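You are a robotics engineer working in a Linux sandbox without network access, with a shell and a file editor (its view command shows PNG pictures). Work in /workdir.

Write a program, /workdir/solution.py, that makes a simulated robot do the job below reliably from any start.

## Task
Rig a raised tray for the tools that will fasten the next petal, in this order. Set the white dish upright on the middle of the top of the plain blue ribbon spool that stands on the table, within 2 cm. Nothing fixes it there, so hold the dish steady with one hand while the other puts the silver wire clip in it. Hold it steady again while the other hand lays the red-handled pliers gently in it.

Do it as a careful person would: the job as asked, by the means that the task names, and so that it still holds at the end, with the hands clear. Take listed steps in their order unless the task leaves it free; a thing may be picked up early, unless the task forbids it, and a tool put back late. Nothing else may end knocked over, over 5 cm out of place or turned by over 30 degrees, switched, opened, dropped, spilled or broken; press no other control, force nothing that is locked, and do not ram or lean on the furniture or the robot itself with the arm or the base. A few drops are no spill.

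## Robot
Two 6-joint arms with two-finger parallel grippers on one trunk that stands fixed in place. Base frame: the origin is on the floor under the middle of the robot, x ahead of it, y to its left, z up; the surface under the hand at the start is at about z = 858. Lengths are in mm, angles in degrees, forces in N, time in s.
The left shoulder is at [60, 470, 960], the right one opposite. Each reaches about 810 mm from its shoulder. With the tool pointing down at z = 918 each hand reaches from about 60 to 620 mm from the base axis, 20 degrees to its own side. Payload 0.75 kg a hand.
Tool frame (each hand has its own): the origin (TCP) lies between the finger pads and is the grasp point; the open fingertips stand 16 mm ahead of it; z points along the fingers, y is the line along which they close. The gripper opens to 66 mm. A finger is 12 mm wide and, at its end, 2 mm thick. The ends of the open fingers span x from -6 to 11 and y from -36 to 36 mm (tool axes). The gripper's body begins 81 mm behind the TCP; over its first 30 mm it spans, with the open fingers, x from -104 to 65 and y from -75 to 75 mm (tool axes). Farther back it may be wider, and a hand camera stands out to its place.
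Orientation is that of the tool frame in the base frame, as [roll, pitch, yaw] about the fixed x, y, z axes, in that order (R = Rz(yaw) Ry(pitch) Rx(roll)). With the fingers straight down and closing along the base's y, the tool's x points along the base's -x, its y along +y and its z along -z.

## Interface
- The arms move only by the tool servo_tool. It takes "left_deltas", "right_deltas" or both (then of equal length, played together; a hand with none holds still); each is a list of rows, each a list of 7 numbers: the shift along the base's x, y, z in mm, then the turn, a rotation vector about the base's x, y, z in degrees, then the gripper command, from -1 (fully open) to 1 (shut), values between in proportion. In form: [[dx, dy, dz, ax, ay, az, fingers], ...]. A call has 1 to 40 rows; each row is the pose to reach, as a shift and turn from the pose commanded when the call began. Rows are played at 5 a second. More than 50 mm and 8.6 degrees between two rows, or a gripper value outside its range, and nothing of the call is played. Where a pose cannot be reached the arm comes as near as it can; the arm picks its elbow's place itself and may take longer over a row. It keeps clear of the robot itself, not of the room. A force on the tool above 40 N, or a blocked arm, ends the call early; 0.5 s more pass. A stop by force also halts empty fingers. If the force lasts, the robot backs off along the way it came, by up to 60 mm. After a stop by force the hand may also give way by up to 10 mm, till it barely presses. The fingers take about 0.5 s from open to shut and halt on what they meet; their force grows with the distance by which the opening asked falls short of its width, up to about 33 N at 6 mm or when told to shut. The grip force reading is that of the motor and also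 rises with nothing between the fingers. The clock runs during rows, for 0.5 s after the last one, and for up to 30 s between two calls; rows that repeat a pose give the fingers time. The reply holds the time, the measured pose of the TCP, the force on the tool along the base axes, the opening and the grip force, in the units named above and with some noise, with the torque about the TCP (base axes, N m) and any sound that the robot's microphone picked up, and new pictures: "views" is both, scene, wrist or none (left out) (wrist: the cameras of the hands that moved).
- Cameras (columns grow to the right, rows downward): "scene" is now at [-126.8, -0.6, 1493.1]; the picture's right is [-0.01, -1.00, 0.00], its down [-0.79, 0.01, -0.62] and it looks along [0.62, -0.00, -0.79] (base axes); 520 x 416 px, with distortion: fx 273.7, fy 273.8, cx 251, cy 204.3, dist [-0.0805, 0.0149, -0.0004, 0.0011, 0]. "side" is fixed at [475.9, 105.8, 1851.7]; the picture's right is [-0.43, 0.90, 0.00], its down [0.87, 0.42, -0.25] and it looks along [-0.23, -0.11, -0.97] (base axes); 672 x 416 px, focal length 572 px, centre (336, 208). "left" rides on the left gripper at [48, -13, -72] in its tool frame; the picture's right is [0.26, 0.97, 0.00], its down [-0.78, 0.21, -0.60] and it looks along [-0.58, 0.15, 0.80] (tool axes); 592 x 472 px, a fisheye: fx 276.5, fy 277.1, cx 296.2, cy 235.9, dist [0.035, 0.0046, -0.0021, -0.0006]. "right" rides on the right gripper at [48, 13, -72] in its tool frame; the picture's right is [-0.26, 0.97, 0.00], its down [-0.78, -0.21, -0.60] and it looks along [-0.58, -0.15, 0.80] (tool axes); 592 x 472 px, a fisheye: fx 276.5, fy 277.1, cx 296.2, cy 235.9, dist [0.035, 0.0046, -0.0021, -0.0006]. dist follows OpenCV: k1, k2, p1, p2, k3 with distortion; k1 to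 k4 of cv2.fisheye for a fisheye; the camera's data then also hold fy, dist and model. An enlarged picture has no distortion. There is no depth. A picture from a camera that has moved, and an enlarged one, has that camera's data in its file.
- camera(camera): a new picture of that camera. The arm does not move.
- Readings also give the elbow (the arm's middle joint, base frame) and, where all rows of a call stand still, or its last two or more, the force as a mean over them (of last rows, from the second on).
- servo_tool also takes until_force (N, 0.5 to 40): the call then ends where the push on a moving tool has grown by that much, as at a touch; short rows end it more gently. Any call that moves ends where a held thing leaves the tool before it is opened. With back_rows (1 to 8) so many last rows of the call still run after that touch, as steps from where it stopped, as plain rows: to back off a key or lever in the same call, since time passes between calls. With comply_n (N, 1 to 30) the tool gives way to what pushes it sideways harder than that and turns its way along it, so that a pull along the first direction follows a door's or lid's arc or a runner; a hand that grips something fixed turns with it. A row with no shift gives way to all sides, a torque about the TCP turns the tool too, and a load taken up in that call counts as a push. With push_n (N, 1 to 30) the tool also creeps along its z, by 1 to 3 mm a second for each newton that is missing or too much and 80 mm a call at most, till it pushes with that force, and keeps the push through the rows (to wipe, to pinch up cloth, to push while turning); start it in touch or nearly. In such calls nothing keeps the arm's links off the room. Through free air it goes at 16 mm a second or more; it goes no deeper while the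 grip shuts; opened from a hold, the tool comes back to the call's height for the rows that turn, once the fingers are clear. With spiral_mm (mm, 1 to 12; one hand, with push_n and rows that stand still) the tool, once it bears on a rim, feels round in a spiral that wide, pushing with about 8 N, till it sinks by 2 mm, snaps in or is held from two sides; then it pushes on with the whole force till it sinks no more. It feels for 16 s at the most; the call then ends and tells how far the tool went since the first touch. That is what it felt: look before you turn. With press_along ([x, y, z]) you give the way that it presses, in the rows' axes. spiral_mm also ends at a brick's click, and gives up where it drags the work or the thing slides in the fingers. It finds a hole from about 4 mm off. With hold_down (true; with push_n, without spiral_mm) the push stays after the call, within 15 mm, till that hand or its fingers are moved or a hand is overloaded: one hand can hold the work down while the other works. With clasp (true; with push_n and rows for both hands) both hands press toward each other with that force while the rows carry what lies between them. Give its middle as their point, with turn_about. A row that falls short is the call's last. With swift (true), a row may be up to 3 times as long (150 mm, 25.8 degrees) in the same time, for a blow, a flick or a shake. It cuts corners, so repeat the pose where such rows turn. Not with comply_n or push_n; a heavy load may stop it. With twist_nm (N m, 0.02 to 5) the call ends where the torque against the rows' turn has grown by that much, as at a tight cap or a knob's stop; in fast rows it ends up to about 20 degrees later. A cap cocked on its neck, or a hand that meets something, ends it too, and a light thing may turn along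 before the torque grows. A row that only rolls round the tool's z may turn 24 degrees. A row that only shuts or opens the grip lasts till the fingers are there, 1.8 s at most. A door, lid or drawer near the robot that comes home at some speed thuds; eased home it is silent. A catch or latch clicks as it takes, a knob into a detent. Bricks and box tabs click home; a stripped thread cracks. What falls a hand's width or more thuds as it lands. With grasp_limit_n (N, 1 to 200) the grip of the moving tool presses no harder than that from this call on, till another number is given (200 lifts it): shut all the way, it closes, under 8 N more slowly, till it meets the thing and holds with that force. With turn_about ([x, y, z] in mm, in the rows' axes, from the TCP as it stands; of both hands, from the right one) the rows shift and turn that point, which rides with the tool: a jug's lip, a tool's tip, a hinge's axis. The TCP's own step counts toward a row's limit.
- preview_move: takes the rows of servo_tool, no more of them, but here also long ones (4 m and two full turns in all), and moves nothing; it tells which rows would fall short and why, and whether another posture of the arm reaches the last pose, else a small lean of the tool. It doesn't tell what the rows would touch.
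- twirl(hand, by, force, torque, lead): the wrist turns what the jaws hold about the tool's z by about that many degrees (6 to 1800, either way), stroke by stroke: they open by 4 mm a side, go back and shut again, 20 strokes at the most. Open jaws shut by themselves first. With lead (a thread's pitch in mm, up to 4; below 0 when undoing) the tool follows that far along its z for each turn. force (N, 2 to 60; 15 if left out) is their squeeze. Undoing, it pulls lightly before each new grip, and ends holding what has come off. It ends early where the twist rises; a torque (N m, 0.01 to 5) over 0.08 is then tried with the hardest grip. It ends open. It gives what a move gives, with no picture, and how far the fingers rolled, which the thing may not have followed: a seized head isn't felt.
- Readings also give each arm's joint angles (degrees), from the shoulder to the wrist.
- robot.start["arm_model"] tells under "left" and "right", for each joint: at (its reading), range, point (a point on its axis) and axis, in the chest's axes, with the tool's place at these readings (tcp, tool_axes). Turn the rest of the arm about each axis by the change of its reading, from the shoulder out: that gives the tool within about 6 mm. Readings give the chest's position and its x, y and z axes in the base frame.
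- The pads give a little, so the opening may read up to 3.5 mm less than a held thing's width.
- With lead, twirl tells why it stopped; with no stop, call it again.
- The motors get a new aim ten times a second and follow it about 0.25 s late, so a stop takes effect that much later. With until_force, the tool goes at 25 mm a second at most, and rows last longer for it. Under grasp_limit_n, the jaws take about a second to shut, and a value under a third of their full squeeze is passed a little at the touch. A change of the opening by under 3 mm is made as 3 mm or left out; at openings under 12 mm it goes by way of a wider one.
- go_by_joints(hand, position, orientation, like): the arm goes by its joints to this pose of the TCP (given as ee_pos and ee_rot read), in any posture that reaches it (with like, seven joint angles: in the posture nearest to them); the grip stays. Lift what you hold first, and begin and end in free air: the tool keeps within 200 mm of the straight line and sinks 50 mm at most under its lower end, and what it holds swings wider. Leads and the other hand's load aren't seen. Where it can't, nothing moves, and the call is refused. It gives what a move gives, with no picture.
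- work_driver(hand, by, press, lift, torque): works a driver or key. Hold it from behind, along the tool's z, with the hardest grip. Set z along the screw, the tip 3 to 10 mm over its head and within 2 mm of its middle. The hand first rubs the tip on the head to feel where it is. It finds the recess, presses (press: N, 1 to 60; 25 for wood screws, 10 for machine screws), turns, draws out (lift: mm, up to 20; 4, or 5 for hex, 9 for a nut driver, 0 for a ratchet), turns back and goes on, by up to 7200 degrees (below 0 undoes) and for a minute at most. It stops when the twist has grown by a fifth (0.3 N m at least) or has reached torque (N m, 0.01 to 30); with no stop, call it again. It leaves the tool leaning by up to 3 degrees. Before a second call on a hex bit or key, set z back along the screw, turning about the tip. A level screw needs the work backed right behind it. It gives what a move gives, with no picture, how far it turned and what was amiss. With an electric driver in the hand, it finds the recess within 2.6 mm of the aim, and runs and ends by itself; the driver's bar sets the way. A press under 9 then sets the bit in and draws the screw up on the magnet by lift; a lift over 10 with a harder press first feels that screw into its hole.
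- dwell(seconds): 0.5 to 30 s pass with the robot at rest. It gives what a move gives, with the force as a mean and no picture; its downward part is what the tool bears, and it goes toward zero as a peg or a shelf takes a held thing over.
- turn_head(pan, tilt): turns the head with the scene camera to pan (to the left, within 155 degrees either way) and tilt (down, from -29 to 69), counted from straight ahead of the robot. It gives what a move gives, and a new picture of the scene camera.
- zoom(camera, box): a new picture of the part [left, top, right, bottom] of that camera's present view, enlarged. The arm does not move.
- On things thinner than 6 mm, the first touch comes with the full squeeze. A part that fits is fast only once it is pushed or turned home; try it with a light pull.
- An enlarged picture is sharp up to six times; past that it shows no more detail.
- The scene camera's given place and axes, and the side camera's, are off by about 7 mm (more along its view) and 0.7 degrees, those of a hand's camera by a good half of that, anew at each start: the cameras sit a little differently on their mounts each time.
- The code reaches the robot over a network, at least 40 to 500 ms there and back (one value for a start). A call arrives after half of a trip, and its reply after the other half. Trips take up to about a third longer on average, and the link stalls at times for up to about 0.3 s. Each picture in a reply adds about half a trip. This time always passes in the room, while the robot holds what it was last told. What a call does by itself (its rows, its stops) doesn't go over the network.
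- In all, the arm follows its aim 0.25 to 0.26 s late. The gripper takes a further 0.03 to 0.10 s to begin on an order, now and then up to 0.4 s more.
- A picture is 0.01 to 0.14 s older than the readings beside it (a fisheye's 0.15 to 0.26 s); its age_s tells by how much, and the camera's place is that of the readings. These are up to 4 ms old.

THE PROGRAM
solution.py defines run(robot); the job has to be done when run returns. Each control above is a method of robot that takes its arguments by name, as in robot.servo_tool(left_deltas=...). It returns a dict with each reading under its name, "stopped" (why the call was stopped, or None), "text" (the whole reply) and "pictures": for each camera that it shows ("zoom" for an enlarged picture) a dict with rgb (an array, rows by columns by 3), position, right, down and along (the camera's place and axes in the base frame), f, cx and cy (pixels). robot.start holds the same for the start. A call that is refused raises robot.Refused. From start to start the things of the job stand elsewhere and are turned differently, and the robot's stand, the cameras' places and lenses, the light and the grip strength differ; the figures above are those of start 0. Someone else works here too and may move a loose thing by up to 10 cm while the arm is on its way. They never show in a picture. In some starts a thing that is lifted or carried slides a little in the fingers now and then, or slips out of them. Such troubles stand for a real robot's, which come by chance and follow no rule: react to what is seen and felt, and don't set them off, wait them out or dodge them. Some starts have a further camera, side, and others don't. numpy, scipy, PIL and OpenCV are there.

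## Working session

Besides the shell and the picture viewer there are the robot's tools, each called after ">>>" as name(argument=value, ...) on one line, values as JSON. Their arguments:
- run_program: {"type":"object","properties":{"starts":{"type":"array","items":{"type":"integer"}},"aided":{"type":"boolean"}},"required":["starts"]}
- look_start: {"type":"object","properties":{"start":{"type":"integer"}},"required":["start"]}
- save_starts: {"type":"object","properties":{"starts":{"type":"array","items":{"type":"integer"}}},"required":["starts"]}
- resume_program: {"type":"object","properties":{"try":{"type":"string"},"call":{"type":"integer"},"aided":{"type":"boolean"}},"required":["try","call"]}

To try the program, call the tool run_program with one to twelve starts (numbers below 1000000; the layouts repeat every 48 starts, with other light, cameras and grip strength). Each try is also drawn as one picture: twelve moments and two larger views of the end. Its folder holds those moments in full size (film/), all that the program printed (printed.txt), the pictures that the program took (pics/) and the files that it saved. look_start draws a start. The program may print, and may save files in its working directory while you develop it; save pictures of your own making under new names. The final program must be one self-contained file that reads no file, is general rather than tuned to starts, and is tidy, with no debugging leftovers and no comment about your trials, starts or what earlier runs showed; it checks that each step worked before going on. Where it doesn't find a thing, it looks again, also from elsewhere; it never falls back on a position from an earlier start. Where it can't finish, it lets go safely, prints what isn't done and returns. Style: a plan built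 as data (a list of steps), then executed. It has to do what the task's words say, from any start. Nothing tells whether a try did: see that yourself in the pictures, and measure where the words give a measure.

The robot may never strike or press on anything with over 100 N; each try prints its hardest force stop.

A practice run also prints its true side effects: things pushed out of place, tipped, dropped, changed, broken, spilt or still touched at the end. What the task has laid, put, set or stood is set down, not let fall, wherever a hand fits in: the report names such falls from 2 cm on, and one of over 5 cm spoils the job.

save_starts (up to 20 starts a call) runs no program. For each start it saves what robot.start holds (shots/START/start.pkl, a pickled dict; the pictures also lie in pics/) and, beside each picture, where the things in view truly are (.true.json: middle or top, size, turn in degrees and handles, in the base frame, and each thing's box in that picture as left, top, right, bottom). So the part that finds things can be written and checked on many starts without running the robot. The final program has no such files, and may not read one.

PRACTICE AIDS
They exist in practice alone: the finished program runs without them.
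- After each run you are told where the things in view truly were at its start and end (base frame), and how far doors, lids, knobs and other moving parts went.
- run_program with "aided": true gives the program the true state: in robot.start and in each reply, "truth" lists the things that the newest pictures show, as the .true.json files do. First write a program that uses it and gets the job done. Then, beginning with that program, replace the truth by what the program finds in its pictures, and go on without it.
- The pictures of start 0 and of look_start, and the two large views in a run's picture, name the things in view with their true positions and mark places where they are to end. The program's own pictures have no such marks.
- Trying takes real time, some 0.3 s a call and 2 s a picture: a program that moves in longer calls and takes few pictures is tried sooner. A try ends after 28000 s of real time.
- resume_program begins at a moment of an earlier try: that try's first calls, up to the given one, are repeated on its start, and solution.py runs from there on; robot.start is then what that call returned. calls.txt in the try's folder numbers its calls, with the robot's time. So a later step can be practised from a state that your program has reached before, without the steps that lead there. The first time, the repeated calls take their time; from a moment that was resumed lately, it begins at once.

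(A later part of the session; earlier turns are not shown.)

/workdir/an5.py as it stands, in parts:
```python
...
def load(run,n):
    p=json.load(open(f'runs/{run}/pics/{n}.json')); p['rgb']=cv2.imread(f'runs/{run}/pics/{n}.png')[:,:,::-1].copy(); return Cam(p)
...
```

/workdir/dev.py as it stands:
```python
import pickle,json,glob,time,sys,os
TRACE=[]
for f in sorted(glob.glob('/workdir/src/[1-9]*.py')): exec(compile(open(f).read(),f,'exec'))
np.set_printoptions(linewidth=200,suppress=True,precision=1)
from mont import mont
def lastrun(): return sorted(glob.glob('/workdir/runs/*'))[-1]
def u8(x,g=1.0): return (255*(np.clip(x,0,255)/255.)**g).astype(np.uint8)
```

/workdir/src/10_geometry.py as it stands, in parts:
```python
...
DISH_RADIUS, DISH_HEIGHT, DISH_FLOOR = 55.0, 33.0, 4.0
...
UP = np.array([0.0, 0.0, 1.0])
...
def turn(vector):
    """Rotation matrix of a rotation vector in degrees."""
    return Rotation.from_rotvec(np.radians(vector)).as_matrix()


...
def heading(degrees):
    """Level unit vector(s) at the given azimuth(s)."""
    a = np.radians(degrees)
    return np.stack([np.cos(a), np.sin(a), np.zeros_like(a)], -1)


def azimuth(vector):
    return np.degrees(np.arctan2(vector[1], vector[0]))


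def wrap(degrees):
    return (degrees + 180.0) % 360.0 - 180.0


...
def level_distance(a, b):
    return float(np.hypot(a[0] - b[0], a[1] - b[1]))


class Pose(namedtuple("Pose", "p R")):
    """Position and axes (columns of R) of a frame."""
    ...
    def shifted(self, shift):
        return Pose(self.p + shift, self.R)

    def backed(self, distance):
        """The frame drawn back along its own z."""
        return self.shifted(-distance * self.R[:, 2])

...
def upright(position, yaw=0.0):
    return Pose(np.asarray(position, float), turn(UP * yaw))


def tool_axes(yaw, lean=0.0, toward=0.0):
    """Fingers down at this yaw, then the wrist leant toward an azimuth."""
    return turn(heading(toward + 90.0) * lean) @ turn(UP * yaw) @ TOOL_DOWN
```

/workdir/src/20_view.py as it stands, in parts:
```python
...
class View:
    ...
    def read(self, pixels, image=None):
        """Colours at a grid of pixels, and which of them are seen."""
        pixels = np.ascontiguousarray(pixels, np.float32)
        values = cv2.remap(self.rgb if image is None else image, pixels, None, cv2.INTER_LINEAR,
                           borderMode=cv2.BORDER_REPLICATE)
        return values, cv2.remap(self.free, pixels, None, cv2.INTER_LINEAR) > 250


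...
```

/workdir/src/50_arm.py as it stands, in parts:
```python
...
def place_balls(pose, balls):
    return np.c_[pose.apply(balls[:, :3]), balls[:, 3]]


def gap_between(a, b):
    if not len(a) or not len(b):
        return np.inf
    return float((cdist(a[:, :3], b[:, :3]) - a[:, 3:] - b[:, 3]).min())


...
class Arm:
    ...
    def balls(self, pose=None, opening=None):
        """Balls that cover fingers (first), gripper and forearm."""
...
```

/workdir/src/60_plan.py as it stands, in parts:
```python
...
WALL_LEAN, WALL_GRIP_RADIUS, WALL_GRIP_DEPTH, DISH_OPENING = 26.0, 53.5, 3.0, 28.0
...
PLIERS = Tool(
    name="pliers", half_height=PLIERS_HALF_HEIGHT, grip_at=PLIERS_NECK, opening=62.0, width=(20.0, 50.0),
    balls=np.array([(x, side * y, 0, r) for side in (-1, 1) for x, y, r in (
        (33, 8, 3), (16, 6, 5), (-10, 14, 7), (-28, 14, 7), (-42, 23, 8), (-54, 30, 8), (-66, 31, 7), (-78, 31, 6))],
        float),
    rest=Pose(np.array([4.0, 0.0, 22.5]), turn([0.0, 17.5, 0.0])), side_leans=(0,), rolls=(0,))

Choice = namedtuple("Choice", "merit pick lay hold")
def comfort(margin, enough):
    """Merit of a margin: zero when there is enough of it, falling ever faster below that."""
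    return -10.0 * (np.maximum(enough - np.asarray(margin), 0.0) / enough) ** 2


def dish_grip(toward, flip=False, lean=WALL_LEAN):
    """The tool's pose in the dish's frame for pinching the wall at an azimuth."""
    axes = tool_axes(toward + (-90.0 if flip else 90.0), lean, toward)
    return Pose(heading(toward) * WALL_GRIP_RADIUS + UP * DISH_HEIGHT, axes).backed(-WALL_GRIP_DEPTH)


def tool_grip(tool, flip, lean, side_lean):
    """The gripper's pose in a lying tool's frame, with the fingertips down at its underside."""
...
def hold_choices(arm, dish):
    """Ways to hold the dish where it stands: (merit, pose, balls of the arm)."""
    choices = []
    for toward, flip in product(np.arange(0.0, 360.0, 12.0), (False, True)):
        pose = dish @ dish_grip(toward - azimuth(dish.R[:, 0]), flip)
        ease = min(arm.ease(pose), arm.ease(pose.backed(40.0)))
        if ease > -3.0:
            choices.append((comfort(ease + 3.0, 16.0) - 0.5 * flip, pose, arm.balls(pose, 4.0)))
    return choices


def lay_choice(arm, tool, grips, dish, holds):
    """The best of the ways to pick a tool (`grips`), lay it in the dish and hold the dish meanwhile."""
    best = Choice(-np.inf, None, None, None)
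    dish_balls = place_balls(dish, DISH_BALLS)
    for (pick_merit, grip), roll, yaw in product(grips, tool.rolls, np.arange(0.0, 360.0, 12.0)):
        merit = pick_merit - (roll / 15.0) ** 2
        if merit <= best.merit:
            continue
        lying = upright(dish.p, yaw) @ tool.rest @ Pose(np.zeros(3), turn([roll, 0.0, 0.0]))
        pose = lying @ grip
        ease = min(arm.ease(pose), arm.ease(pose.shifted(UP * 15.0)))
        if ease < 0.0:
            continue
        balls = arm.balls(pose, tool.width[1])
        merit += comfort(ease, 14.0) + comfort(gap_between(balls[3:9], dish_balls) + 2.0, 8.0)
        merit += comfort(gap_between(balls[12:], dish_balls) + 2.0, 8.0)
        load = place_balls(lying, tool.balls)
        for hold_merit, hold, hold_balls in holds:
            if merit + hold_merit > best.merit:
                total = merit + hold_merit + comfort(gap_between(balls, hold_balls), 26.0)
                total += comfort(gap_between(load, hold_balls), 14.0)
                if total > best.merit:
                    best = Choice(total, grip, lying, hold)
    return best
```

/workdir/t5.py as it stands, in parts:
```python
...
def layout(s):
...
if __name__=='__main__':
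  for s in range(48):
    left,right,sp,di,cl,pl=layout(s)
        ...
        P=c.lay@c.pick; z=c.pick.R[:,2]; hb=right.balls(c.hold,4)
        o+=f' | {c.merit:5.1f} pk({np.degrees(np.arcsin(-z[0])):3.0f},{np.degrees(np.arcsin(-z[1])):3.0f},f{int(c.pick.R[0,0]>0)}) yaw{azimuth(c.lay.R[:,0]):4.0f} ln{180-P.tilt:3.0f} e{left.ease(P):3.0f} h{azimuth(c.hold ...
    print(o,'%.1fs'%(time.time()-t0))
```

View /workdir/v/a.png

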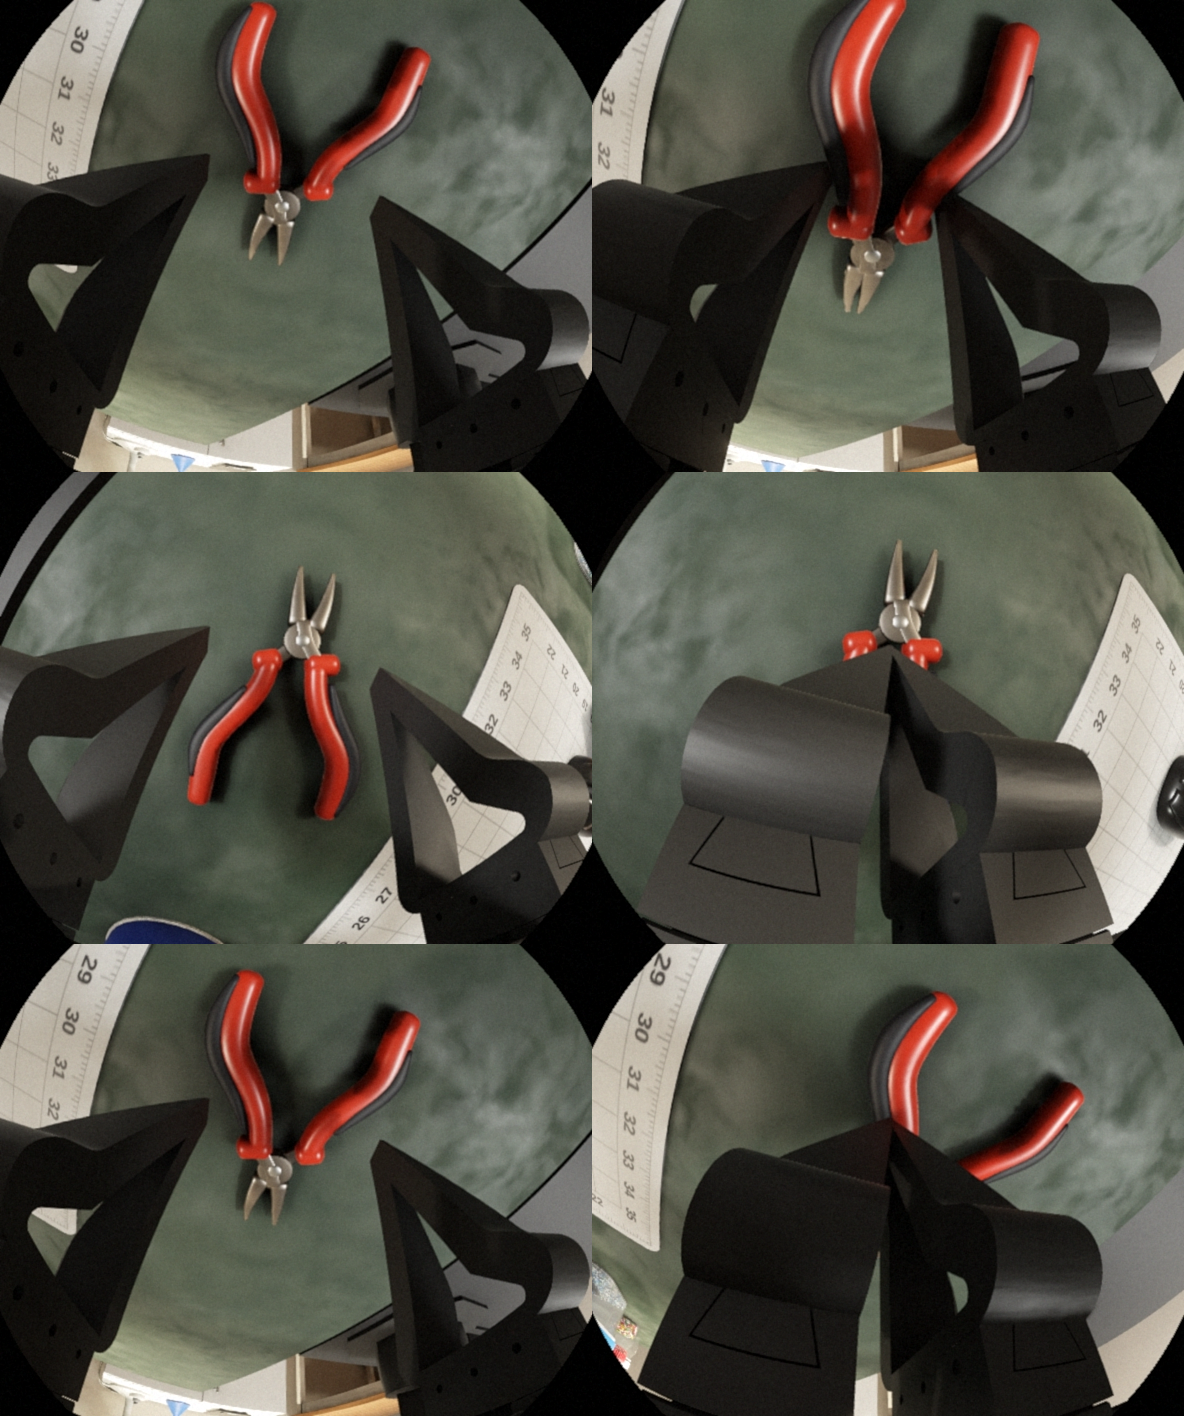

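```bash
cd /workdir && python3 - <<'E'
import re
s=open('src/60_plan.py').read()
s=s.replace("""        (33, 8, 3), (16, 6, 5), (-10, 14, 7), (-28, 14, 7), (-42, 23, 8), (-54, 30, 8), (-66, 31, 7), (-78, 31, 6))],
        float),""","""        (33, 6, 4), (16, 6, 5), (-10, 14, 7), (-28, 13, 7), (-42, 23, 8), (-54, 30, 8), (-66, 31, 7), (-78, 31, 6),
        (-45, 16, 7), (-58, 21, 7), (-70, 21, 7), (-81, 19, 6))], float),""")
open('src/60_plan.py','w').write(s)
E
python3 t5.py
```

```text
 0 |  -1.1 pk( 21, -0,f0) yaw  60 ln 24 e 36 h204 e 42 g 27, 20 |  -5.3 pk(-35, -0,f1) yaw-108 ln 18 e 80 h192 e 17 g 11, 23 1.8s
 1 |  -2.5 pk(-21, 10,f1) yaw -24 ln 23 e 11 h276 e 17 g 19, 30 |  -5.5 pk(-35, -0,f1) yaw -24 ln 17 e 17 h276 e 17 g 11, 23 1.6s
 2 |  -1.2 pk(-21, -0,f1) yaw -12 ln 24 e 67 h312 e 45 g 27, 20 |  -5.3 pk(-35, -0,f1) yaw  12 ln 18 e 30 h312 e 45 g 11, 23 0.9s
 3 |  -1.3 pk(-21, 10,f1) yaw -72 ln 23 e 60 h240 e 12 g 24, 25 | -11.1 pk(-28, -0,f0) yaw 180 ln 10 e 37 h240 e 12 g  1, 22 1.2s
 4 |  -3.5 pk(-28, 10,f1) yaw -96 ln 30 e 41 h216 e 69 g 28, 25 |  -5.3 pk(-35, -0,f1) yaw-108 ln 18 e 32 h192 e 32 g 11, 23 0.5s
 5 |  -1.2 pk(-21, 10,f1) yaw -84 ln 23 e 28 h228 e 57 g 24, 25 |  -5.3 pk(-35, -0,f1) yaw -24 ln 17 e 35 h276 e 70 g 11, 23 0.4s
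 6 |  -4.1 pk(-35, -0,f1) yaw -72 ln 35 e 10 h240 e 51 g 21, 25 | -22.1 pk( 21, -0,f1) yaw 120 ln 38 e  5 h240 e 51 g  0,  7 2.2s
 7 |  -1.2 pk(-21, -0,f1) yaw -72 ln 24 e 19 h252 e 55 g 27, 20 |  -5.3 pk(-35, -0,f1) yaw-108 ln 18 e 56 h192 e 15 g 11, 23 1.5s
 8 |  -1.2 pk( 21, -0,f0) yaw 108 ln 24 e 35 h252 e 70 g 27, 20 |  -5.3 pk(-35, -0,f1) yaw-108 ln 18 e 59 h192 e 28 g 11, 23 1.5s
 9 |  -1.2 pk(-21, -0,f1) yaw -72 ln 24 e 30 h252 e 70 g 27, 20 |  -5.3 pk(-35, -0,f1) yaw-108 ln 18 e 31 h192 e 32 g 11, 23 0.8s
10 |  -1.1 pk( 21, -0,f0) yaw  60 ln 24 e 36 h204 e 27 g 27, 20 |  -6.1 pk(-28, -0,f1) yaw-132 ln 10 e 41 h168 e 68 g  9, 22 0.8s
11 |  -1.2 pk( 21, -0,f0) yaw 180 ln 24 e 76 h324 e 27 g 27, 20 |  -6.4 pk(-28, -0,f1) yaw-132 ln 10 e 24 h168 e 62 g  9, 22 1.4s
12 |  -1.2 pk( 21, -0,f0) yaw 108 ln 24 e 25 h252 e 68 g 27, 20 |  -8.2 pk(-35, -0,f1) yaw -24 ln 17 e 31 h276 e 57 g 11, 23 0.6s
13 |  -1.2 pk( 21, -0,f0) yaw 168 ln 24 e 38 h312 e 37 g 27, 20 |  -5.3 pk(-35, -0,f1) yaw -36 ln 17 e 15 h264 e 69 g 11, 23 0.8s
14 |  -1.2 pk( 21, -0,f0) yaw 108 ln 24 e 24 h252 e 74 g 27, 20 |  -5.3 pk(-35, -0,f1) yaw -24 ln 17 e 26 h276 e 40 g 11, 23 0.4s
15 |  -1.2 pk( 21,-10,f0) yaw 156 ln 23 e 26 h288 e 52 g 24, 25 |  -7.5 pk(-35, -0,f1) yaw -72 ln 17 e 10 h228 e 53 g 11, 23 0.8s
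16 |  -1.1 pk( 21, -0,f0) yaw  60 ln 24 e 25 h204 e 18 g 27, 20 |  -5.3 pk(-35, -0,f1) yaw -72 ln 17 e 34 h228 e 42 g 11, 23 1.4s
17 |  -1.1 pk( 21, -0,f0) yaw 180 ln 24 e 79 h324 e 39 g 27, 20 |  -5.3 pk(-35, -0,f1) yaw  12 ln 18 e 20 h312 e 67 g 11, 23 0.5s
18 |  -2.7 pk( 28,-10,f0) yaw  84 ln 30 e 18 h216 e 62 g 28, 25 |  -9.5 pk(-28, -0,f1) yaw -72 ln 10 e 10 h228 e 57 g  9, 22 0.7s
19 |  -1.1 pk( 21, -0,f0) yaw  60 ln 24 e 37 h204 e 44 g 27, 20 | -11.8 pk( 35, -0,f0) yaw  36 ln 52 e 40 h288 e 49 g -0, 12 1.6s
20 |  -1.2 pk( 21, -0,f0) yaw 108 ln 24 e 23 h252 e 66 g 27, 20 |  -9.7 pk(-42, -0,f0) yaw -96 ln 24 e 45 h192 e 31 g  3, 20 0.6s
21 |  -3.2 pk(-28,-10,f1) yaw-108 ln 28 e 30 h204 e 31 g 18, 25 |  -5.3 pk(-35, -0,f1) yaw -72 ln 17 e 31 h228 e 50 g 11, 23 1.0s
22 |  -1.5 pk(-14, -0,f1) yaw -84 ln 18 e 61 h252 e 34 g 19, 16 |  -9.7 pk(-42, -0,f0) yaw -24 ln 24 e 65 h264 e 22 g  3, 20 0.8s
23 |  -1.2 pk(-21, -0,f1) yaw -72 ln 24 e 25 h252 e 60 g 27, 20 |  -5.3 pk(-35, -0,f1) yaw-108 ln 18 e 54 h192 e 21 g 11, 23 1.0s
24 |  -1.2 pk( 21,-10,f0) yaw 156 ln 23 e 37 h288 e 84 g 24, 25 |  -5.3 pk(-35, -0,f1) yaw-108 ln 18 e 40 h192 e 18 g 11, 23 1.0s
25 |  -3.2 pk(-28,-10,f1) yaw -24 ln 28 e 53 h288 e 59 g 18, 25 |  -5.3 pk(-35, -0,f1) yaw -24 ln 17 e 28 h276 e 84 g 11, 23 0.9s
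26 |  -1.2 pk( 21, -0,f0) yaw 156 ln 24 e 34 h300 e 51 g 27, 20 |  -6.4 pk(-35, -0,f1) yaw -36 ln 17 e 11 h264 e 72 g 11, 23 0.6s
27 |  -1.1 pk( 21, -0,f0) yaw 180 ln 24 e 44 h324 e 69 g 27, 20 |  -5.3 pk(-35, -0,f1) yaw -84 ln 18 e 17 h216 e 49 g 11, 23 0.8s
28 |  -3.4 pk(-28, 10,f1) yaw -96 ln 30 e 85 h216 e 64 g 28, 25 |  -5.3 pk(-35, -0,f1) yaw  12 ln 18 e 66 h312 e 38 g 11, 23 1.6s
29 |  -6.6 pk( 27,-19,f0) yaw 156 ln 29 e 15 h276 e 32 g 25, 30 | -12.2 pk( 35, -0,f0) yaw  84 ln 52 e 30 h192 e 48 g -1, 16 0.4s
30 |  -2.6 pk( 35, -0,f0) yaw 108 ln 35 e 22 h240 e 57 g 21, 25 | -12.2 pk( 35, -0,f0) yaw  84 ln 52 e 19 h192 e 44 g -1, 16 1.6s
31 |  -2.6 pk(-35, -0,f1) yaw -72 ln 35 e 38 h240 e 67 g 21, 25 |  -9.7 pk(-42, -0,f0) yaw -48 ln 24 e 21 h240 e 67 g  3, 20 0.7s
32 |  -1.3 pk( 21, -0,f0) yaw  60 ln 24 e 30 h204 e 33 g 27, 20 |  -5.3 pk(-35, -0,f1) yaw -24 ln 17 e 29 h276 e 25 g 11, 23 0.7s
33 |  -1.2 pk(-21, -0,f1) yaw -72 ln 24 e 25 h252 e 64 g 27, 20 |  -5.3 pk(-35, -0,f1) yaw-108 ln 18 e 32 h192 e 27 g 11, 23 1.2s
34 |  -8.2 pk( 21,-20,f0) yaw 156 ln 22 e 12 h276 e 33 g 20, 30 | -12.2 pk( 35, -0,f0) yaw  84 ln 52 e 37 h192 e 47 g -1, 16 0.4s
35 |  -1.1 pk( 21, -0,f0) yaw  60 ln 24 e 29 h204 e 33 g 27, 20 |  -5.3 pk(-35, -0,f1) yaw  12 ln 18 e 43 h312 e 56 g 11, 23 1.1s
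36 |  -1.1 pk( 21, -0,f0) yaw  60 ln 24 e 73 h204 e 27 g 27, 20 |  -5.3 pk(-35, -0,f1) yaw  12 ln 18 e 86 h312 e 42 g 11, 23 0.9s
37 |  -1.1 pk(-21, -0,f1) yaw   0 ln 24 e 64 h324 e 51 g 27, 20 |  -5.3 pk(-35, -0,f1) yaw -12 ln 17 e 34 h288 e 87 g 11, 23 0.7s
38 |  -1.2 pk( 21, -0,f0) yaw 108 ln 24 e 38 h252 e 66 g 27, 20 |  -5.6 pk(-35, -0,f1) yaw-108 ln 18 e 62 h192 e 27 g 11, 23 1.5s
39 |  -1.2 pk(-21, -0,f1) yaw -72 ln 24 e 27 h252 e 65 g 27, 20 |  -5.3 pk(-35, -0,f1) yaw-108 ln 18 e 39 h192 e 27 g 11, 23 0.8s
40 |  -9.0 pk( 35, -0,f0) yaw 156 ln 37 e 14 h288 e 52 g 28, 25 | -12.2 pk( 35, -0,f0) yaw 144 ln 52 e 30 h252 e 68 g -1, 16 3.1s
41 |  -3.2 pk(-28,-10,f1) yaw -84 ln 28 e 40 h228 e 69 g 18, 25 | -12.4 pk( 28, -0,f0) yaw  84 ln 46 e 51 h192 e 36 g -1, 12 0.8s
42 |  -1.2 pk( 21, -0,f0) yaw 108 ln 24 e 25 h252 e 64 g 27, 20 |  -6.4 pk(-28, -0,f1) yaw -24 ln 10 e 30 h276 e 27 g  9, 22 1.1s
43 |  -4.6 pk( 27,-19,f0) yaw 156 ln 29 e 22 h288 e 97 g 25, 25 |  -9.9 pk(-42, -0,f0) yaw -60 ln 24 e 17 h228 e 41 g  3, 20 0.7s
44 |  -1.1 pk(-21, -0,f1) yaw   0 ln 24 e 18 h324 e 69 g 27, 20 | -11.8 pk( 35, -0,f0) yaw  84 ln 52 e 44 h336 e 53 g -0, 12 0.5s
45 | -13.9 pk( 35, -9,f0) yaw 144 ln 36 e  7 h264 e 77 g 26, 30 | -12.2 pk( 35, -0,f0) yaw 144 ln 52 e 25 h252 e 63 g -1, 16 3.1s
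46 |  -2.8 pk(-28, 10,f1) yaw -60 ln 30 e 19 h252 e 48 g 28, 25 |  -5.3 pk(-35, -0,f1) yaw -72 ln 17 e 20 h228 e 62 g 11, 23 0.8s
47 |  -1.2 pk(-21, -0,f1) yaw -72 ln 24 e 18 h252 e 60 g 27, 20 |  -5.3 pk(-35, -0,f1) yaw -24 ln 17 e 39 h276 e 87 g 11, 23 1.0s
```

```bash
cd /workdir && python3 - <<'E'
s=open('src/60_plan.py').read()
s=s.replace('''def dish_grip(toward, flip=False, lean=WALL_LEAN):
    """The tool's pose in the dish's frame for pinching the wall at an azimuth."""
    axes = tool_axes(toward + (-90.0 if flip else 90.0), lean, toward)
    return Pose(heading(toward) * WALL_GRIP_RADIUS + UP * DISH_HEIGHT, axes).backed(-WALL_GRIP_DEPTH)
''','''def dish_grip(toward, flip=False, slant=0.0):
    """The tool's pose in the dish's frame for pinching the wall at an azimuth, slanted along the rim."""
    axes = tool_axes(toward + (-90.0 if flip else 90.0), WALL_LEAN, toward)
    pinch = Pose(heading(toward) * WALL_GRIP_RADIUS + UP * DISH_HEIGHT, axes).backed(-10.0)
    return (pinch @ Pose(np.zeros(3), turn([0.0, slant, 0.0]))).backed(10.0 - WALL_GRIP_DEPTH)
''')
s=s.replace('''    for toward, flip in product(np.arange(0.0, 360.0, 12.0), (False, True)):
        pose = dish @ dish_grip(toward - azimuth(dish.R[:, 0]), flip)
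        ease = min(arm.ease(pose), arm.ease(pose.backed(40.0)))
        if ease > -3.0:
            choices.append((comfort(ease + 3.0, 16.0) - 0.5 * flip, pose, arm.balls(pose, 4.0)))
    return choices
''','''    for toward, flip, slant in product(np.arange(0.0, 360.0, 12.0), (False, True), SLANTS):
        pose = upright(dish.p) @ dish_grip(toward, flip, slant)
        ease = min(arm.ease(pose), arm.ease(pose.backed(40.0)))
        if ease > -3.0:
            choices.append((comfort(ease + 3.0, 20.0) - 0.5 * flip - (slant / 30.0) ** 2, pose, arm.balls(pose, 4.0),(toward,flip,slant)))
    return sorted(choices, key=lambda choice: -choice[0])
''')
s=s.replace("for hold_merit, hold, hold_balls in holds:","for hold_merit, hold, hold_balls,tag in holds:").replace("best = Choice(total, grip, lying, hold)","best = Choice(total, grip, lying, hold); TRACE[:]=[tag,roll]")
s=s.replace("side_leans=(0,), rolls=(0,))","side_leans=(0,), rolls=(0,-10,10))\nSLANTS=(0,-18,18,-35,35)")
s=s.replace("comfort(gap_between(balls, hold_balls), 26.0)","comfort(gap_between(balls, hold_balls), 35.0)").replace("comfort(gap_between(load, hold_balls), 14.0)","comfort(gap_between(load, hold_balls), 18.0)")
open('src/60_plan.py','w').write(s)
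s=open('t5.py').read()
s=s.replace("h{azimuth(c.hold.p-dish.p)%360:3.0f}","r{TRACE[1]:3.0f} h{TRACE[0][0]:3.0f},{TRACE[0][1]:d},{TRACE[0][2]:3d}").replace("for s in range(48):","for s in map(int,sys.argv[1:]):")
open('t5.py','w').write(s)
E
timeout 550 python3 t5.py 0 1 3 6 12 16 19 20 22 29 30 31 34 40 41 43 44 45
```

```text
 0 |  -1.6 pk( 21, -0,f0) yaw  60 ln 24 e 36 r 12 h204,0,  0 e 42 g 27, 20 |  -3.1 pk(-35, -0,f1) yaw -84 ln 20 e 41 r-10 h228,0,  0 e 59 g 24, 19 9.1s
 1 |  -2.3 pk(-28, -0,f1) yaw -84 ln 28 e 31 r  0 h240,0,-18 e 64 g 23, 19 |  -3.6 pk(-42, -0,f0) yaw -84 ln 25 e 23 r  0 h228,0, 35 e 51 g 31, 20 3.0s
 3 |  -2.3 pk( 28, -0,f0) yaw 120 ln 28 e 27 r  0 h264,0,-18 e 24 g 23, 19 |  -6.5 pk(-28, -0,f0) yaw -96 ln 14 e 74 r-10 h288,1, 35 e 37 g 24, 11 4.7s
 6 |  -4.7 pk(-35, -0,f1) yaw -72 ln 35 e 10 r  0 h252,0,-18 e 30 g 27, 19 | -15.0 pk( 21, -0,f1) yaw 144 ln 40 e 10 r 10 h252,0,  0 e 61 g  1, 14 2.8s
12 |  -1.7 pk( 21, -0,f0) yaw 108 ln 24 e 25 r 12 h252,0,  0 e 68 g 27, 20 |  -4.5 pk(-42, -0,f0) yaw -72 ln 24 e 69 r  0 h240,0, 35 e 64 g 31, 20 1.8s
16 |  -1.6 pk(-21, -0,f1) yaw-120 ln 24 e 25 r-12 h204,0,  0 e 18 g 27, 20 |  -3.1 pk(-35, -0,f1) yaw -84 ln 20 e 59 r-10 h228,0,  0 e 42 g 24, 19 6.1s
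19 |  -1.6 pk( 21, -0,f0) yaw  60 ln 24 e 37 r 12 h204,0,  0 e 44 g 27, 20 | -10.5 pk(  7, -0,f0) yaw  48 ln 26 e 89 r-10 h324,0,-18 e 31 g  1, 17 7.2s
20 |  -1.7 pk( 21, -0,f0) yaw 108 ln 24 e 23 r 12 h252,0,  0 e 66 g 27, 20 |  -3.6 pk(-42, -0,f0) yaw -72 ln 24 e 70 r  0 h240,0, 35 e 75 g 31, 20 2.8s
22 |  -2.9 pk(-14, -0,f1) yaw -72 ln 18 e 39 r-12 h312,0,-35 e 48 g 28, 15 |  -3.6 pk(-42, -0,f0) yaw -96 ln 24 e 93 r  0 h216,0, 35 e 62 g 31, 20 4.0s
29 |  -7.5 pk( 27,-19,f0) yaw 156 ln 29 e 15 r-12 h276,0,  0 e 32 g 25, 30 | -10.8 pk( 14, -0,f0) yaw 168 ln 33 e 22 r 10 h276,0,  0 e 32 g  1, 14 0.7s
30 |  -3.1 pk( 35, -0,f0) yaw 108 ln 35 e 22 r  0 h252,0,-18 e 37 g 27, 19 | -10.9 pk( 21, -0,f0) yaw 156 ln 40 e 25 r 10 h264,0,  0 e 81 g  1, 14 2.6s
31 |  -2.3 pk(-28, -0,f1) yaw -72 ln 28 e 20 r  0 h252,0,-18 e 48 g 23, 19 |  -3.8 pk(-42, -0,f0) yaw -60 ln 24 e 19 r  0 h240,0, 35 e 38 g 28, 23 1.5s
34 |  -8.4 pk( 14,-20,f0) yaw 180 ln 24 e 21 r  0 h240,0, 35 e 36 g 18, 28 | -10.8 pk( 14, -0,f0) yaw 168 ln 33 e 28 r 10 h276,0,  0 e 33 g  1, 14 1.2s
40 |  -9.4 pk( 35, -0,f0) yaw 156 ln 37 e 14 r 12 h288,0,  0 e 52 g 28, 25 | -12.1 pk( 35, -0,f0) yaw 144 ln 52 e 30 r  0 h252,0,  0 e 68 g -1, 16 3.7s
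41 |  -3.4 pk(-28,-10,f1) yaw -96 ln 28 e 24 r-12 h240,0,-18 e 65 g 27, 15 | -10.8 pk( 14, -0,f0) yaw 108 ln 33 e 30 r 10 h216,0,  0 e 65 g  1, 14 1.7s
43 |  -5.3 pk( 27,-19,f0) yaw 156 ln 29 e 22 r-12 h312,0,-18 e 81 g 33, 15 |  -3.8 pk(-42, -0,f0) yaw -60 ln 24 e 17 r  0 h252,0, 35 e 79 g 31, 20 1.7s
44 |  -1.7 pk(-21, -0,f1) yaw   0 ln 24 e 18 r-12 h324,0,  0 e 69 g 27, 20 | -10.5 pk(  7, -0,f0) yaw  72 ln 26 e 21 r-10 h348,0,-18 e 79 g  1, 17 1.7s
45 | -14.0 pk( 35, -9,f0) yaw 144 ln 36 e  7 r  0 h288,0,  0 e 86 g 31, 20 | -12.1 pk( 35, -0,f0) yaw 144 ln 52 e 25 r  0 h252,0,  0 e 63 g -1, 16 3.8s
```

```bash
cd /workdir && cat > t6.py <<'E'
from t5 import *
left,right,sp,di,cl,pl=layout(0)
dish=sp.shifted(UP*68)
N=len(left.balls())-7
H=[(t,f,s,right.balls(dish@dish_grip(t,f,s),4)[:N]) for t in range(0,360,10) for f in (0,1) for s in (0,-18,18,-35,35,-45,45)]
for flip in (0,1):
  for lean in (-42,-28,-14,0,14,28,42):
    g=tool_grip(PLIERS,flip,lean,0); o=f'f{flip} {lean:3d}:'
    for roll in (0,10,20):
        ly=dish@PLIERS.rest@Pose(np.zeros(3),turn([roll,0,0])); P=ly@g
        b=left.balls(P,50)[:N]; ld=place_balls(ly,PLIERS.balls)
        r=max((min(gap_between(b,h[3]),gap_between(ld,h[3])+10),h[:3]) for h in H)
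        o+=f'  r{roll} g{r[0]:3.0f} {r[1]}'
    print(o)
for s in (6,30,40,45,29,34,19,44,41): 
    left,right,sp,di,cl,pl=layout(s); print(s,sp.p,level_distance(sp.p,left.shoulder),pl.p,level_distance(pl.p,left.shoulder),wrap(azimuth(pl.R[:,0])-azimuth(left.shoulder-pl.p)))
E
python3 t6.py
```

```text
f0 -42:  r0 g 30 (50, 1, 35)  r10 g 31 (310, 0, 35)  r20 g 31 (310, 0, 45)
f0 -28:  r0 g 21 (30, 1, 45)  r10 g 21 (330, 0, 45)  r20 g 25 (70, 0, -45)
f0 -14:  r0 g  8 (20, 1, 45)  r10 g  9 (100, 0, -45)  r20 g 17 (80, 0, -35)
f0   0:  r0 g  3 (190, 1, 35)  r10 g  5 (190, 0, -18)  r20 g 14 (30, 1, -45)
f0  14:  r0 g  5 (190, 0, -18)  r10 g  5 (190, 0, -18)  r20 g  8 (60, 0, 45)
f0  28:  r0 g  5 (170, 1, -18)  r10 g  6 (140, 0, -18)  r20 g  7 (130, 0, 0)
f0  42:  r0 g  5 (170, 1, -18)  r10 g  6 (140, 0, -18)  r20 g  7 (130, 0, 0)
f1 -42:  r0 g 30 (50, 1, 35)  r10 g 31 (310, 0, 35)  r20 g 32 (310, 0, 35)
f1 -28:  r0 g 29 (50, 1, 45)  r10 g 27 (320, 0, 45)  r20 g 31 (310, 0, 45)
f1 -14:  r0 g 21 (30, 1, 45)  r10 g 18 (330, 1, -45)  r20 g 23 (320, 1, -45)
f1   0:  r0 g  3 (190, 1, 35)  r10 g  4 (40, 1, -45)  r20 g 14 (30, 1, -45)
f1  14:  r0 g  5 (170, 1, -18)  r10 g  5 (190, 0, -18)  r20 g  8 (60, 0, 45)
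f1  28:  r0 g  5 (170, 1, -18)  r10 g  6 (140, 0, -18)  r20 g  7 (130, 0, 0)
f1  42:  r0 g  5 (170, 1, -18)  r10 g  6 (140, 0, -18)  r20 g  7 (130, 0, 0)
6 [ 439. -106.  858.] 689.4213588220197 [335. 273. 864.] 338.222722477364 3.602663525370019
30 [464. -70. 858.] 674.3405741908164 [497. 284. 864.] 474.8448272857144 -87.93924990890747
40 [475. -88. 858.] 695.6257973939724 [432. 238. 864.] 438.6060305102975 -68.03477284909243
45 [ 450. -118.  858.] 705.7472918828665 [452. 264. 864.] 442.9248694756256 -139.2547139428601
29 [490. -20. 858.] 651.9954064255361 [392. 214. 864.] 419.29847364377565 174.6460750046374
34 [486. -15. 858.] 645.4578297611704 [426. 203. 864.] 452.9589495749035 -47.88148763103834
19 [374.  48. 858.] 525.9235780985674 [429. 189. 864.] 463.75188409320776 -120.71991833248555
44 [341. -93. 858.] 629.4532945342331 [388. 221. 864.] 412.00758488163785 165.217561943875
41 [477.  20. 858.] 613.5108963987518 [387. 206. 864.] 420.25280486868854 -178.06552160070765
```

```bash
cd /workdir && cat exp2.py exp3.py | head -90; cat runs/009_start0/dev.txt | head -40; python3 - <<'E'
import pickle,json,glob
d=pickle.load(open('shots/0/start.pkl','rb')); print(d['arm_model']['left']['range'])
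T=json.load(open(glob.glob('shots/0/pics/*scene*.true.json')[0]))
for t in T['things']: print({k:v for k,v in t.items() if k not in('box',)})
E
```

```text
def run(robot):
    L=Link(robot); left,right=Arm(L,'left'),Arm(L,'right')
    out={}
    for a,o,P in ((left,right,Pose(np.array([380,200,960.]),TOOL_DOWN)),(right,left,Pose(np.array([380,-50,1000.]),tool_axes(-36,25,-126)))):
        rec=[]; cmd=[a.read_pose]
        real=a.play
        def play(rows,**k):
            s=real(rows,**k); cmd[0]=cmd[0].nudged(np.array(rows[-1][:6],float))
            rec.append((tuple(cmd[0]),tuple(a.read_pose),a.reading('joint angles'),a.reading('ft_force'),np.array(rows[-1][:6]),len(rows),s)); return s
        a.play=play
        o.follow([Pose(np.array([250,430*o.side,1100.]),TOOL_DOWN)])
        a.follow([P],drop_lag=True)
        for d in ([0,0,1],[0,0,-1],[0,0,1],[1,0,0],[-1,0,0],[0,1,0],[0,-1,0]):
            d=np.r_[d,0,0,0]
            for i in range(6): a.play([d*2,d*4,d*4])
        for i in range(2): a.play([np.zeros(6)]*30)
        for d in ([1,0,0],[-1,0,0],[0,1,0],[0,-1,0],[0,0,1],[0,0,-1]):
            d=np.r_[0,0,0,d]
            for i in range(2): a.play([d*1,d*2,d*3,d*3])
        for sp in (5,10,20,30):
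          for d in ([0,0,1],[0,0,-1]):
            d=np.r_[d,0,0,0]; n=60//sp
            a.play([d*sp*(k+1) for k in range(n)]+[d*60])
        out[a.name]=rec; a.play=real
    pickle.dump((out,robot.start['arm_model']),open('log.pkl','wb'))
def run(robot):
    L=Link(robot); left,right=Arm(L,'left'),Arm(L,'right')
    S=upright(tr(L,'spool')['centre'][:2]+[858])
    right.move(Pose(np.array([250,-430,1100.]),TOOL_DOWN))
    a=left
    sv=View(L.call('turn_head',pan=0,tilt=50)['pictures']['scene'])
    def zoom(p,half=35):
        u=sv.project(p); return L.call('zoom',camera='scene',box=[int(u[0]-half),int(u[1]-half*.8),int(u[0]+half),int(u[1]+half*.8)])['pictures']['zoom']
    def mv(g,stride=25,n=2):
        a.move(g,stride); e=[a.pose.way_to(g)[:3]]
        for i in range(n): a.settle(g,0.7,1); e.append(a.pose.way_to(g)[:3])
        say('   err',*e)
    def pic(tag):
        r=L.call('camera',camera='left')['pictures']['left']; LOG.append((tag,r,tuple(a.pose),tuple(a.read_pose),a.opening,L.readings.get('truth')))
    phi=azimuth(a.shoulder-S.p)
    R=tool_axes(phi+180,30,phi)
    mv(Pose(S.p+UP*68+R[:,0]*0,R).backed(100))
    seen=find_spool([a.look()],S,60,[30,30,30,6,6,0]); a.correct(seen,S); say('corr',a.true_shift,turn_vector(a.true_turn))
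    mv(Pose(np.array([330,250,1020.]),TOOL_DOWN))
    for name,off,lean in (('clip',0,0),('pliers',12,0),('pliers',26,0),('pliers',0,20),('pliers',12,20)):
        t=tr(L,name); yaw=t['yaw']; c=np.array(t['centre'],float)
        if name=='pliers':
            zoom(c); t=tr(L,name); yaw=t['yaw']; piv=np.array(truth(L,'pliers handle')['pivot']); say(t,truth(L,'pliers handle'))
            hc=np.array(truth(L,'pliers handle')['centre']); 
            yaw=yaw; c=piv-heading(yaw)*off
        c[2]=858
        R=tool_axes(yaw,lean,yaw)
        g=Pose(c+UP*2-R[:,2]*16-R[:,0]*2,R)
        a.set_opening(45)
        mv(g.shifted(UP*70)); pic((name,'70'))
        mv(g.shifted(UP*30),10); pic((name,'30'))
        mv(g.shifted(UP*12),6,0); TRACE.clear()
        hit=a.feel(-UP,25); say(name,off,lean,'touch',hit,a.pose.p-g.p,TRACE); pic((name,'touch'))
        t0=a.pose
        a.move(t0.shifted(UP*1.0),5); say('  up1',a.pose.p-t0.p,a.reading('ft_force'))
        a.set_opening(0,1.6,grasp_limit_n=200); pic((name,'closed'))
        say('  closed',a.opening,a.reading('gripper_force'),tr(L,name),tr(L,'handle' if name=='pliers' else 'jaw'))
        mv(t0.shifted(UP*60),10,0); pic((name,'lifted')); LOG.append(('z',zoom(a.pose.p)))
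        say('  lifted',a.opening,tr(L,name),tr(L,'handle' if name=='pliers' else 'jaw'))
        mv(t0.shifted(UP*10),10,0); TRACE.clear(); hit=a.feel(-UP,25); say('  down',hit,a.pose.p-t0.p,TRACE)
        a.set_opening(45); mv(t0.shifted(UP*60),10,0); pic((name,'after'))
        say('  after',tr(L,name),tr(L,'handle' if name=='pliers' else 'jaw'))
    pickle.dump(LOG,open('log.pkl','wb'))
   err [ 1.9 -1.4  8.7] [-1.4  2.3 -2.2] [-0.5  0.2 -2.3]
corr [-0.5  5.3 -4.3] [ 2.6 -0.5  0. ]
   err [-2.3  0.1 -6.9] [-0.5  1.2 -2.8] [-0.1  0.9  0.1]
   err [ 0.6 -0.5 -1.5] [-1.2 -1.3  0.6] [-0.1 -0.7  0.3]
   err [-0.1 -1.9  0.7] [0.  1.4 0.4] [-0.4  0.9 -1. ]
   err [ 1.2 -1.6  1.2]
clip 0 0 touch True [-0.7  1.6 -5.3] [(np.float64(-0.9), 6.5), (np.float64(0.2), 7.1), (np.float64(-0.3), 7.0), (np.float64(-0.2), 7.2), (np.float64(0.3), 6.8), (np.float64(0.1), 6.0), (np.float64(-0.2), 6.5), (np.float64(-0.6), 6.6), (np.float64(-0.5), 5.7), (np.float64(-0.2), 7.4), (np.float64(0.5), 11.2), (np.float64(1.9), 14.5), (np.float64(3.4), 18.6)]
  up1 [0.1 0.1 2.2] [7.2, -9.6, -6.2]
  closed 8.6 33.3 {'centre': [248.0, 220.0, 864.0], 'yaw': 30.0, 'tilt': 0, 'foot_top_z': [858.0, 869.0]} {'centre': [255.0, 215.0, 864.0], 'now': -0.0}
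   err [-0.9  2.8 -1.1]
  lifted 8.6 {'centre': [250.0, 216.0, 923.0], 'yaw': 31.0, 'tilt': 0, 'foot_top_z': [917.0, 928.0]} {'centre': [257.0, 211.0, 923.0], 'now': -0.0}
   err [ 1.  -2.2  1.8]
  down True [0.1 1.5 2.1] [(np.float64(0.1), 6.4), (np.float64(0.1), 6.7), (np.float64(0.6), 6.5), (np.float64(0.5), 6.1), (np.float64(1.6), 9.7), (np.float64(3.0), 14.4), (np.float64(4.4), 20.8)]
   err [-2.2  2.2 -2.2]
  after {'centre': [248.0, 220.0, 863.0], 'yaw': 31.0, 'tilt': 0, 'foot_top_z': [858.0, 869.0]} {'centre': [255.0, 216.0, 863.0], 'now': -0.0}
{'centre': [367.0, 313.0, 864.0], 'yaw': 98.0, 'tilt': 0, 'foot_top_z': [858.0, 871.0]} {'name': 'pliers handle', 'centre': [408.0, 309.0, 864.0], 'moves': 'turns', 'axis': [0.0, 0.0, -1.0], 'pivot': [375.0, 339.0, 864.0], 'now': -0.0, 'shut_open': [0.0, 17.0]}
   err [0.3 1.1 2.8] [-0.5 -0.  -2.1] [ 1.6 -1.3  0.6]
   err [ 1.5 -0.5  1.1] [-1.9  0.7 -0.5] [-1.1 -0.4 -0.9]
   err [1.1 0.8 1.2]
pliers 12 0 touch True [-0.7 -1.1  7.1] [(np.float64(0.9), 7.3), (np.float64(0.8), 5.4), (np.float64(1.0), 9.6), (np.float64(2.2), 13.3), (np.float64(3.8), 14.3)]
  up1 [ 0.1 -1.2  3.2] [0.9, 1.3, -9.2]
  closed 0.0 26.0 {'centre': [368.0, 312.0, 864.0], 'yaw': 98.0, 'tilt': 0, 'foot_top_z': [858.0, 871.0]} {'centre': [409.0, 309.0, 864.0], 'now': -0.0}
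   err [-1.9  0.2 -2.2]
  lifted 0.0 {'centre': [368.0, 312.0, 864.0], 'yaw': 98.0, 'tilt': 0, 'foot_top_z': [858.0, 871.0]} {'centre': [409.0, 309.0, 864.0], 'now': -0.0}
   err [ 1.6 -1.2  1.8]
  down True [-1.2  0.7 -7.4] [(np.float64(-0.8), 6.7), (np.float64(-0.4), 7.2), (np.float64(-0.7), 6.1), (np.float64(-0.4), 6.4), (np.float64(-0.7), 6.7), (np.float64(0.0), 6.8), (np.float64(0.4), 6.5), (np.float64(0.2), 6.5), (np.float64(0.2), 7.1), (np.float64(0.5), 7.0), (np.float64(1.2), 11.2), (np.float64(2.6), 13.9), (np.float64(3.9), 15.2)]
   err [-2.9  1.  -1. ]
  after {'centre': [368.0, 310.0, 932.0], 'yaw': 97.0, 'tilt': 1, 'foot_top_z': [924.0, 940.0]} {'centre': [409.0, 306.0, 932.0], 'now': -0.0}
{'centre': [368.0, 310.0, 932.0], 'yaw': 97.0, 'tilt': 1, 'foot_top_z': [924.0, 940.0]} {'name': 'pliers handle', 'centre': [409.0, 306.0, 932.0], 'moves': 'turns', 'axis': [0.0, -0.02, -1.0], 'pivot': [377.0, 336.0, 932.0], 'now': -0.0, 'shut_open': [0.0, 17.0]}
   err [ 0.2 -0.   1.5] [ 0.3  0.8 -1.1] [ 0.2 -0.4 -1.7]
   err [ 0.8 -0.3  0.5] [0.8 0.1 1.4] [ 0.7 -0.2  1.4]
   err [ 0.5 -0.4 -0.4]
pliers 26 0 touch True [1.3 0.2 1.5] [(np.float64(0.6), 6.6), (np.float64(0.4), 5.8), (np.float64(0.8), 5.4), (np.float64(0.3), 6.2), (np.float64(0.0), 5.5), (np.float64(0.6), 5.9), (np.float64(1.2), 6.7), (np.float64(2.0), 7.7), (np.float64(2.9), 10.9), (np.float64(4.1), 12.5)]
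  up1 [-1.2  0.4  0.5] [6.3, -3.0, -7.1]
  closed 0.0 15.0 {'centre': [364.0, 298.0, 878.0], 'yaw': 91.0, 'tilt': 22, 'foot_top_z': [852.0, 903.0]} {'centre': [402.0, 287.0, 867.0], 'now': -0.0}
   err [-3.4  1.8 -1.1]
  lifted 0.0 {'centre': [383.0, 290.0, 864.0], 'yaw': 137.0, 'tilt': 0, 'foot_top_z': [858.0, 871.0]} {'centre': [417.0, 313.0, 864.0], 'now': -0.0}
   err [ 2.7 -1.7  0. ]
  down True [-1.7  1.4 -1.6] [(np.float64(0.2), 7.4), (np.float64(0.5), 7.3), (np.float64(0.1), 6.9), (np.float64(-0.6), 6.2), (np.float64(0.3), 8.8), (np.float64(0.5), 8.2), (np.float64(1.6), 9.9), (np.float64(1.7), 8.5), (np.float64(2.9), 9.9), (np.float64(3.7), 13.8), (np.float64(4.9), 16.6)]
   err [-1.8  2.  -1.1]
[[-175.0, 175.0], [-104.0, 70.0], [0.0, 0.0], [2.0, 178.0], [-175.0, 175.0], [-105.0, 126.0], [-175.0, 175.0]]
{'name': 'sprinkle dish', 'centre': [377.0, -199.0, 875.0], 'size': [110.0, 107.0, 33.0], 'yaw': -129.0, 'tilt': 0, 'foot_top_z': [858.0, 891.0]}
{'name': 'spare plain ribbon spool', 'centre': [367.0, 39.0, 892.0], 'size': [100.0, 100.0, 68.0], 'yaw': -179.0, 'tilt': 0, 'foot_top_z': [858.0, 926.0]}
{'name': 'wire clip', 'centre': [250.0, 215.0, 863.0], 'size': [62.0, 8.0, 11.0], 'yaw': 33.0, 'tilt': 0, 'foot_top_z': [858.0, 869.0]}
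{'name': 'needle nose pliers', 'centre': [367.0, 313.0, 864.0], 'size': [129.0, 39.0, 13.0], 'yaw': 98.0, 'tilt': 0, 'foot_top_z': [858.0, 871.0]}
{'name': 'wire clip jaw', 'centre': [258.0, 210.0, 863.0], 'moves': 'turns', 'axis': [0.0, 0.0, -1.0], 'pivot': [252.0, 211.0, 863.0], 'now': -0.0, 'shut_open': [0.0, 30.0]}
{'name': 'pliers handle', 'centre': [408.0, 309.0, 864.0], 'moves': 'turns', 'axis': [0.0, 0.0, -1.0], 'pivot': [375.0, 339.0, 864.0], 'now': -0.0, 'shut_open': [0.0, 17.0]}
{'name': 'left mouse button', 'centre': [647.0, 405.0, 884.0], 'moves': 'slides', 'axis': [0.0, 0.0, -1.0], 'now': -0.0, 'shut_open': [0.0, 1.0]}
{'name': 'right mouse button', 'centre': [644.0, 433.0, 884.0], 'moves': 'slides', 'axis': [0.0, 0.0, -1.0], 'now': -0.0, 'shut_open': [0.0, 1.0]}
```

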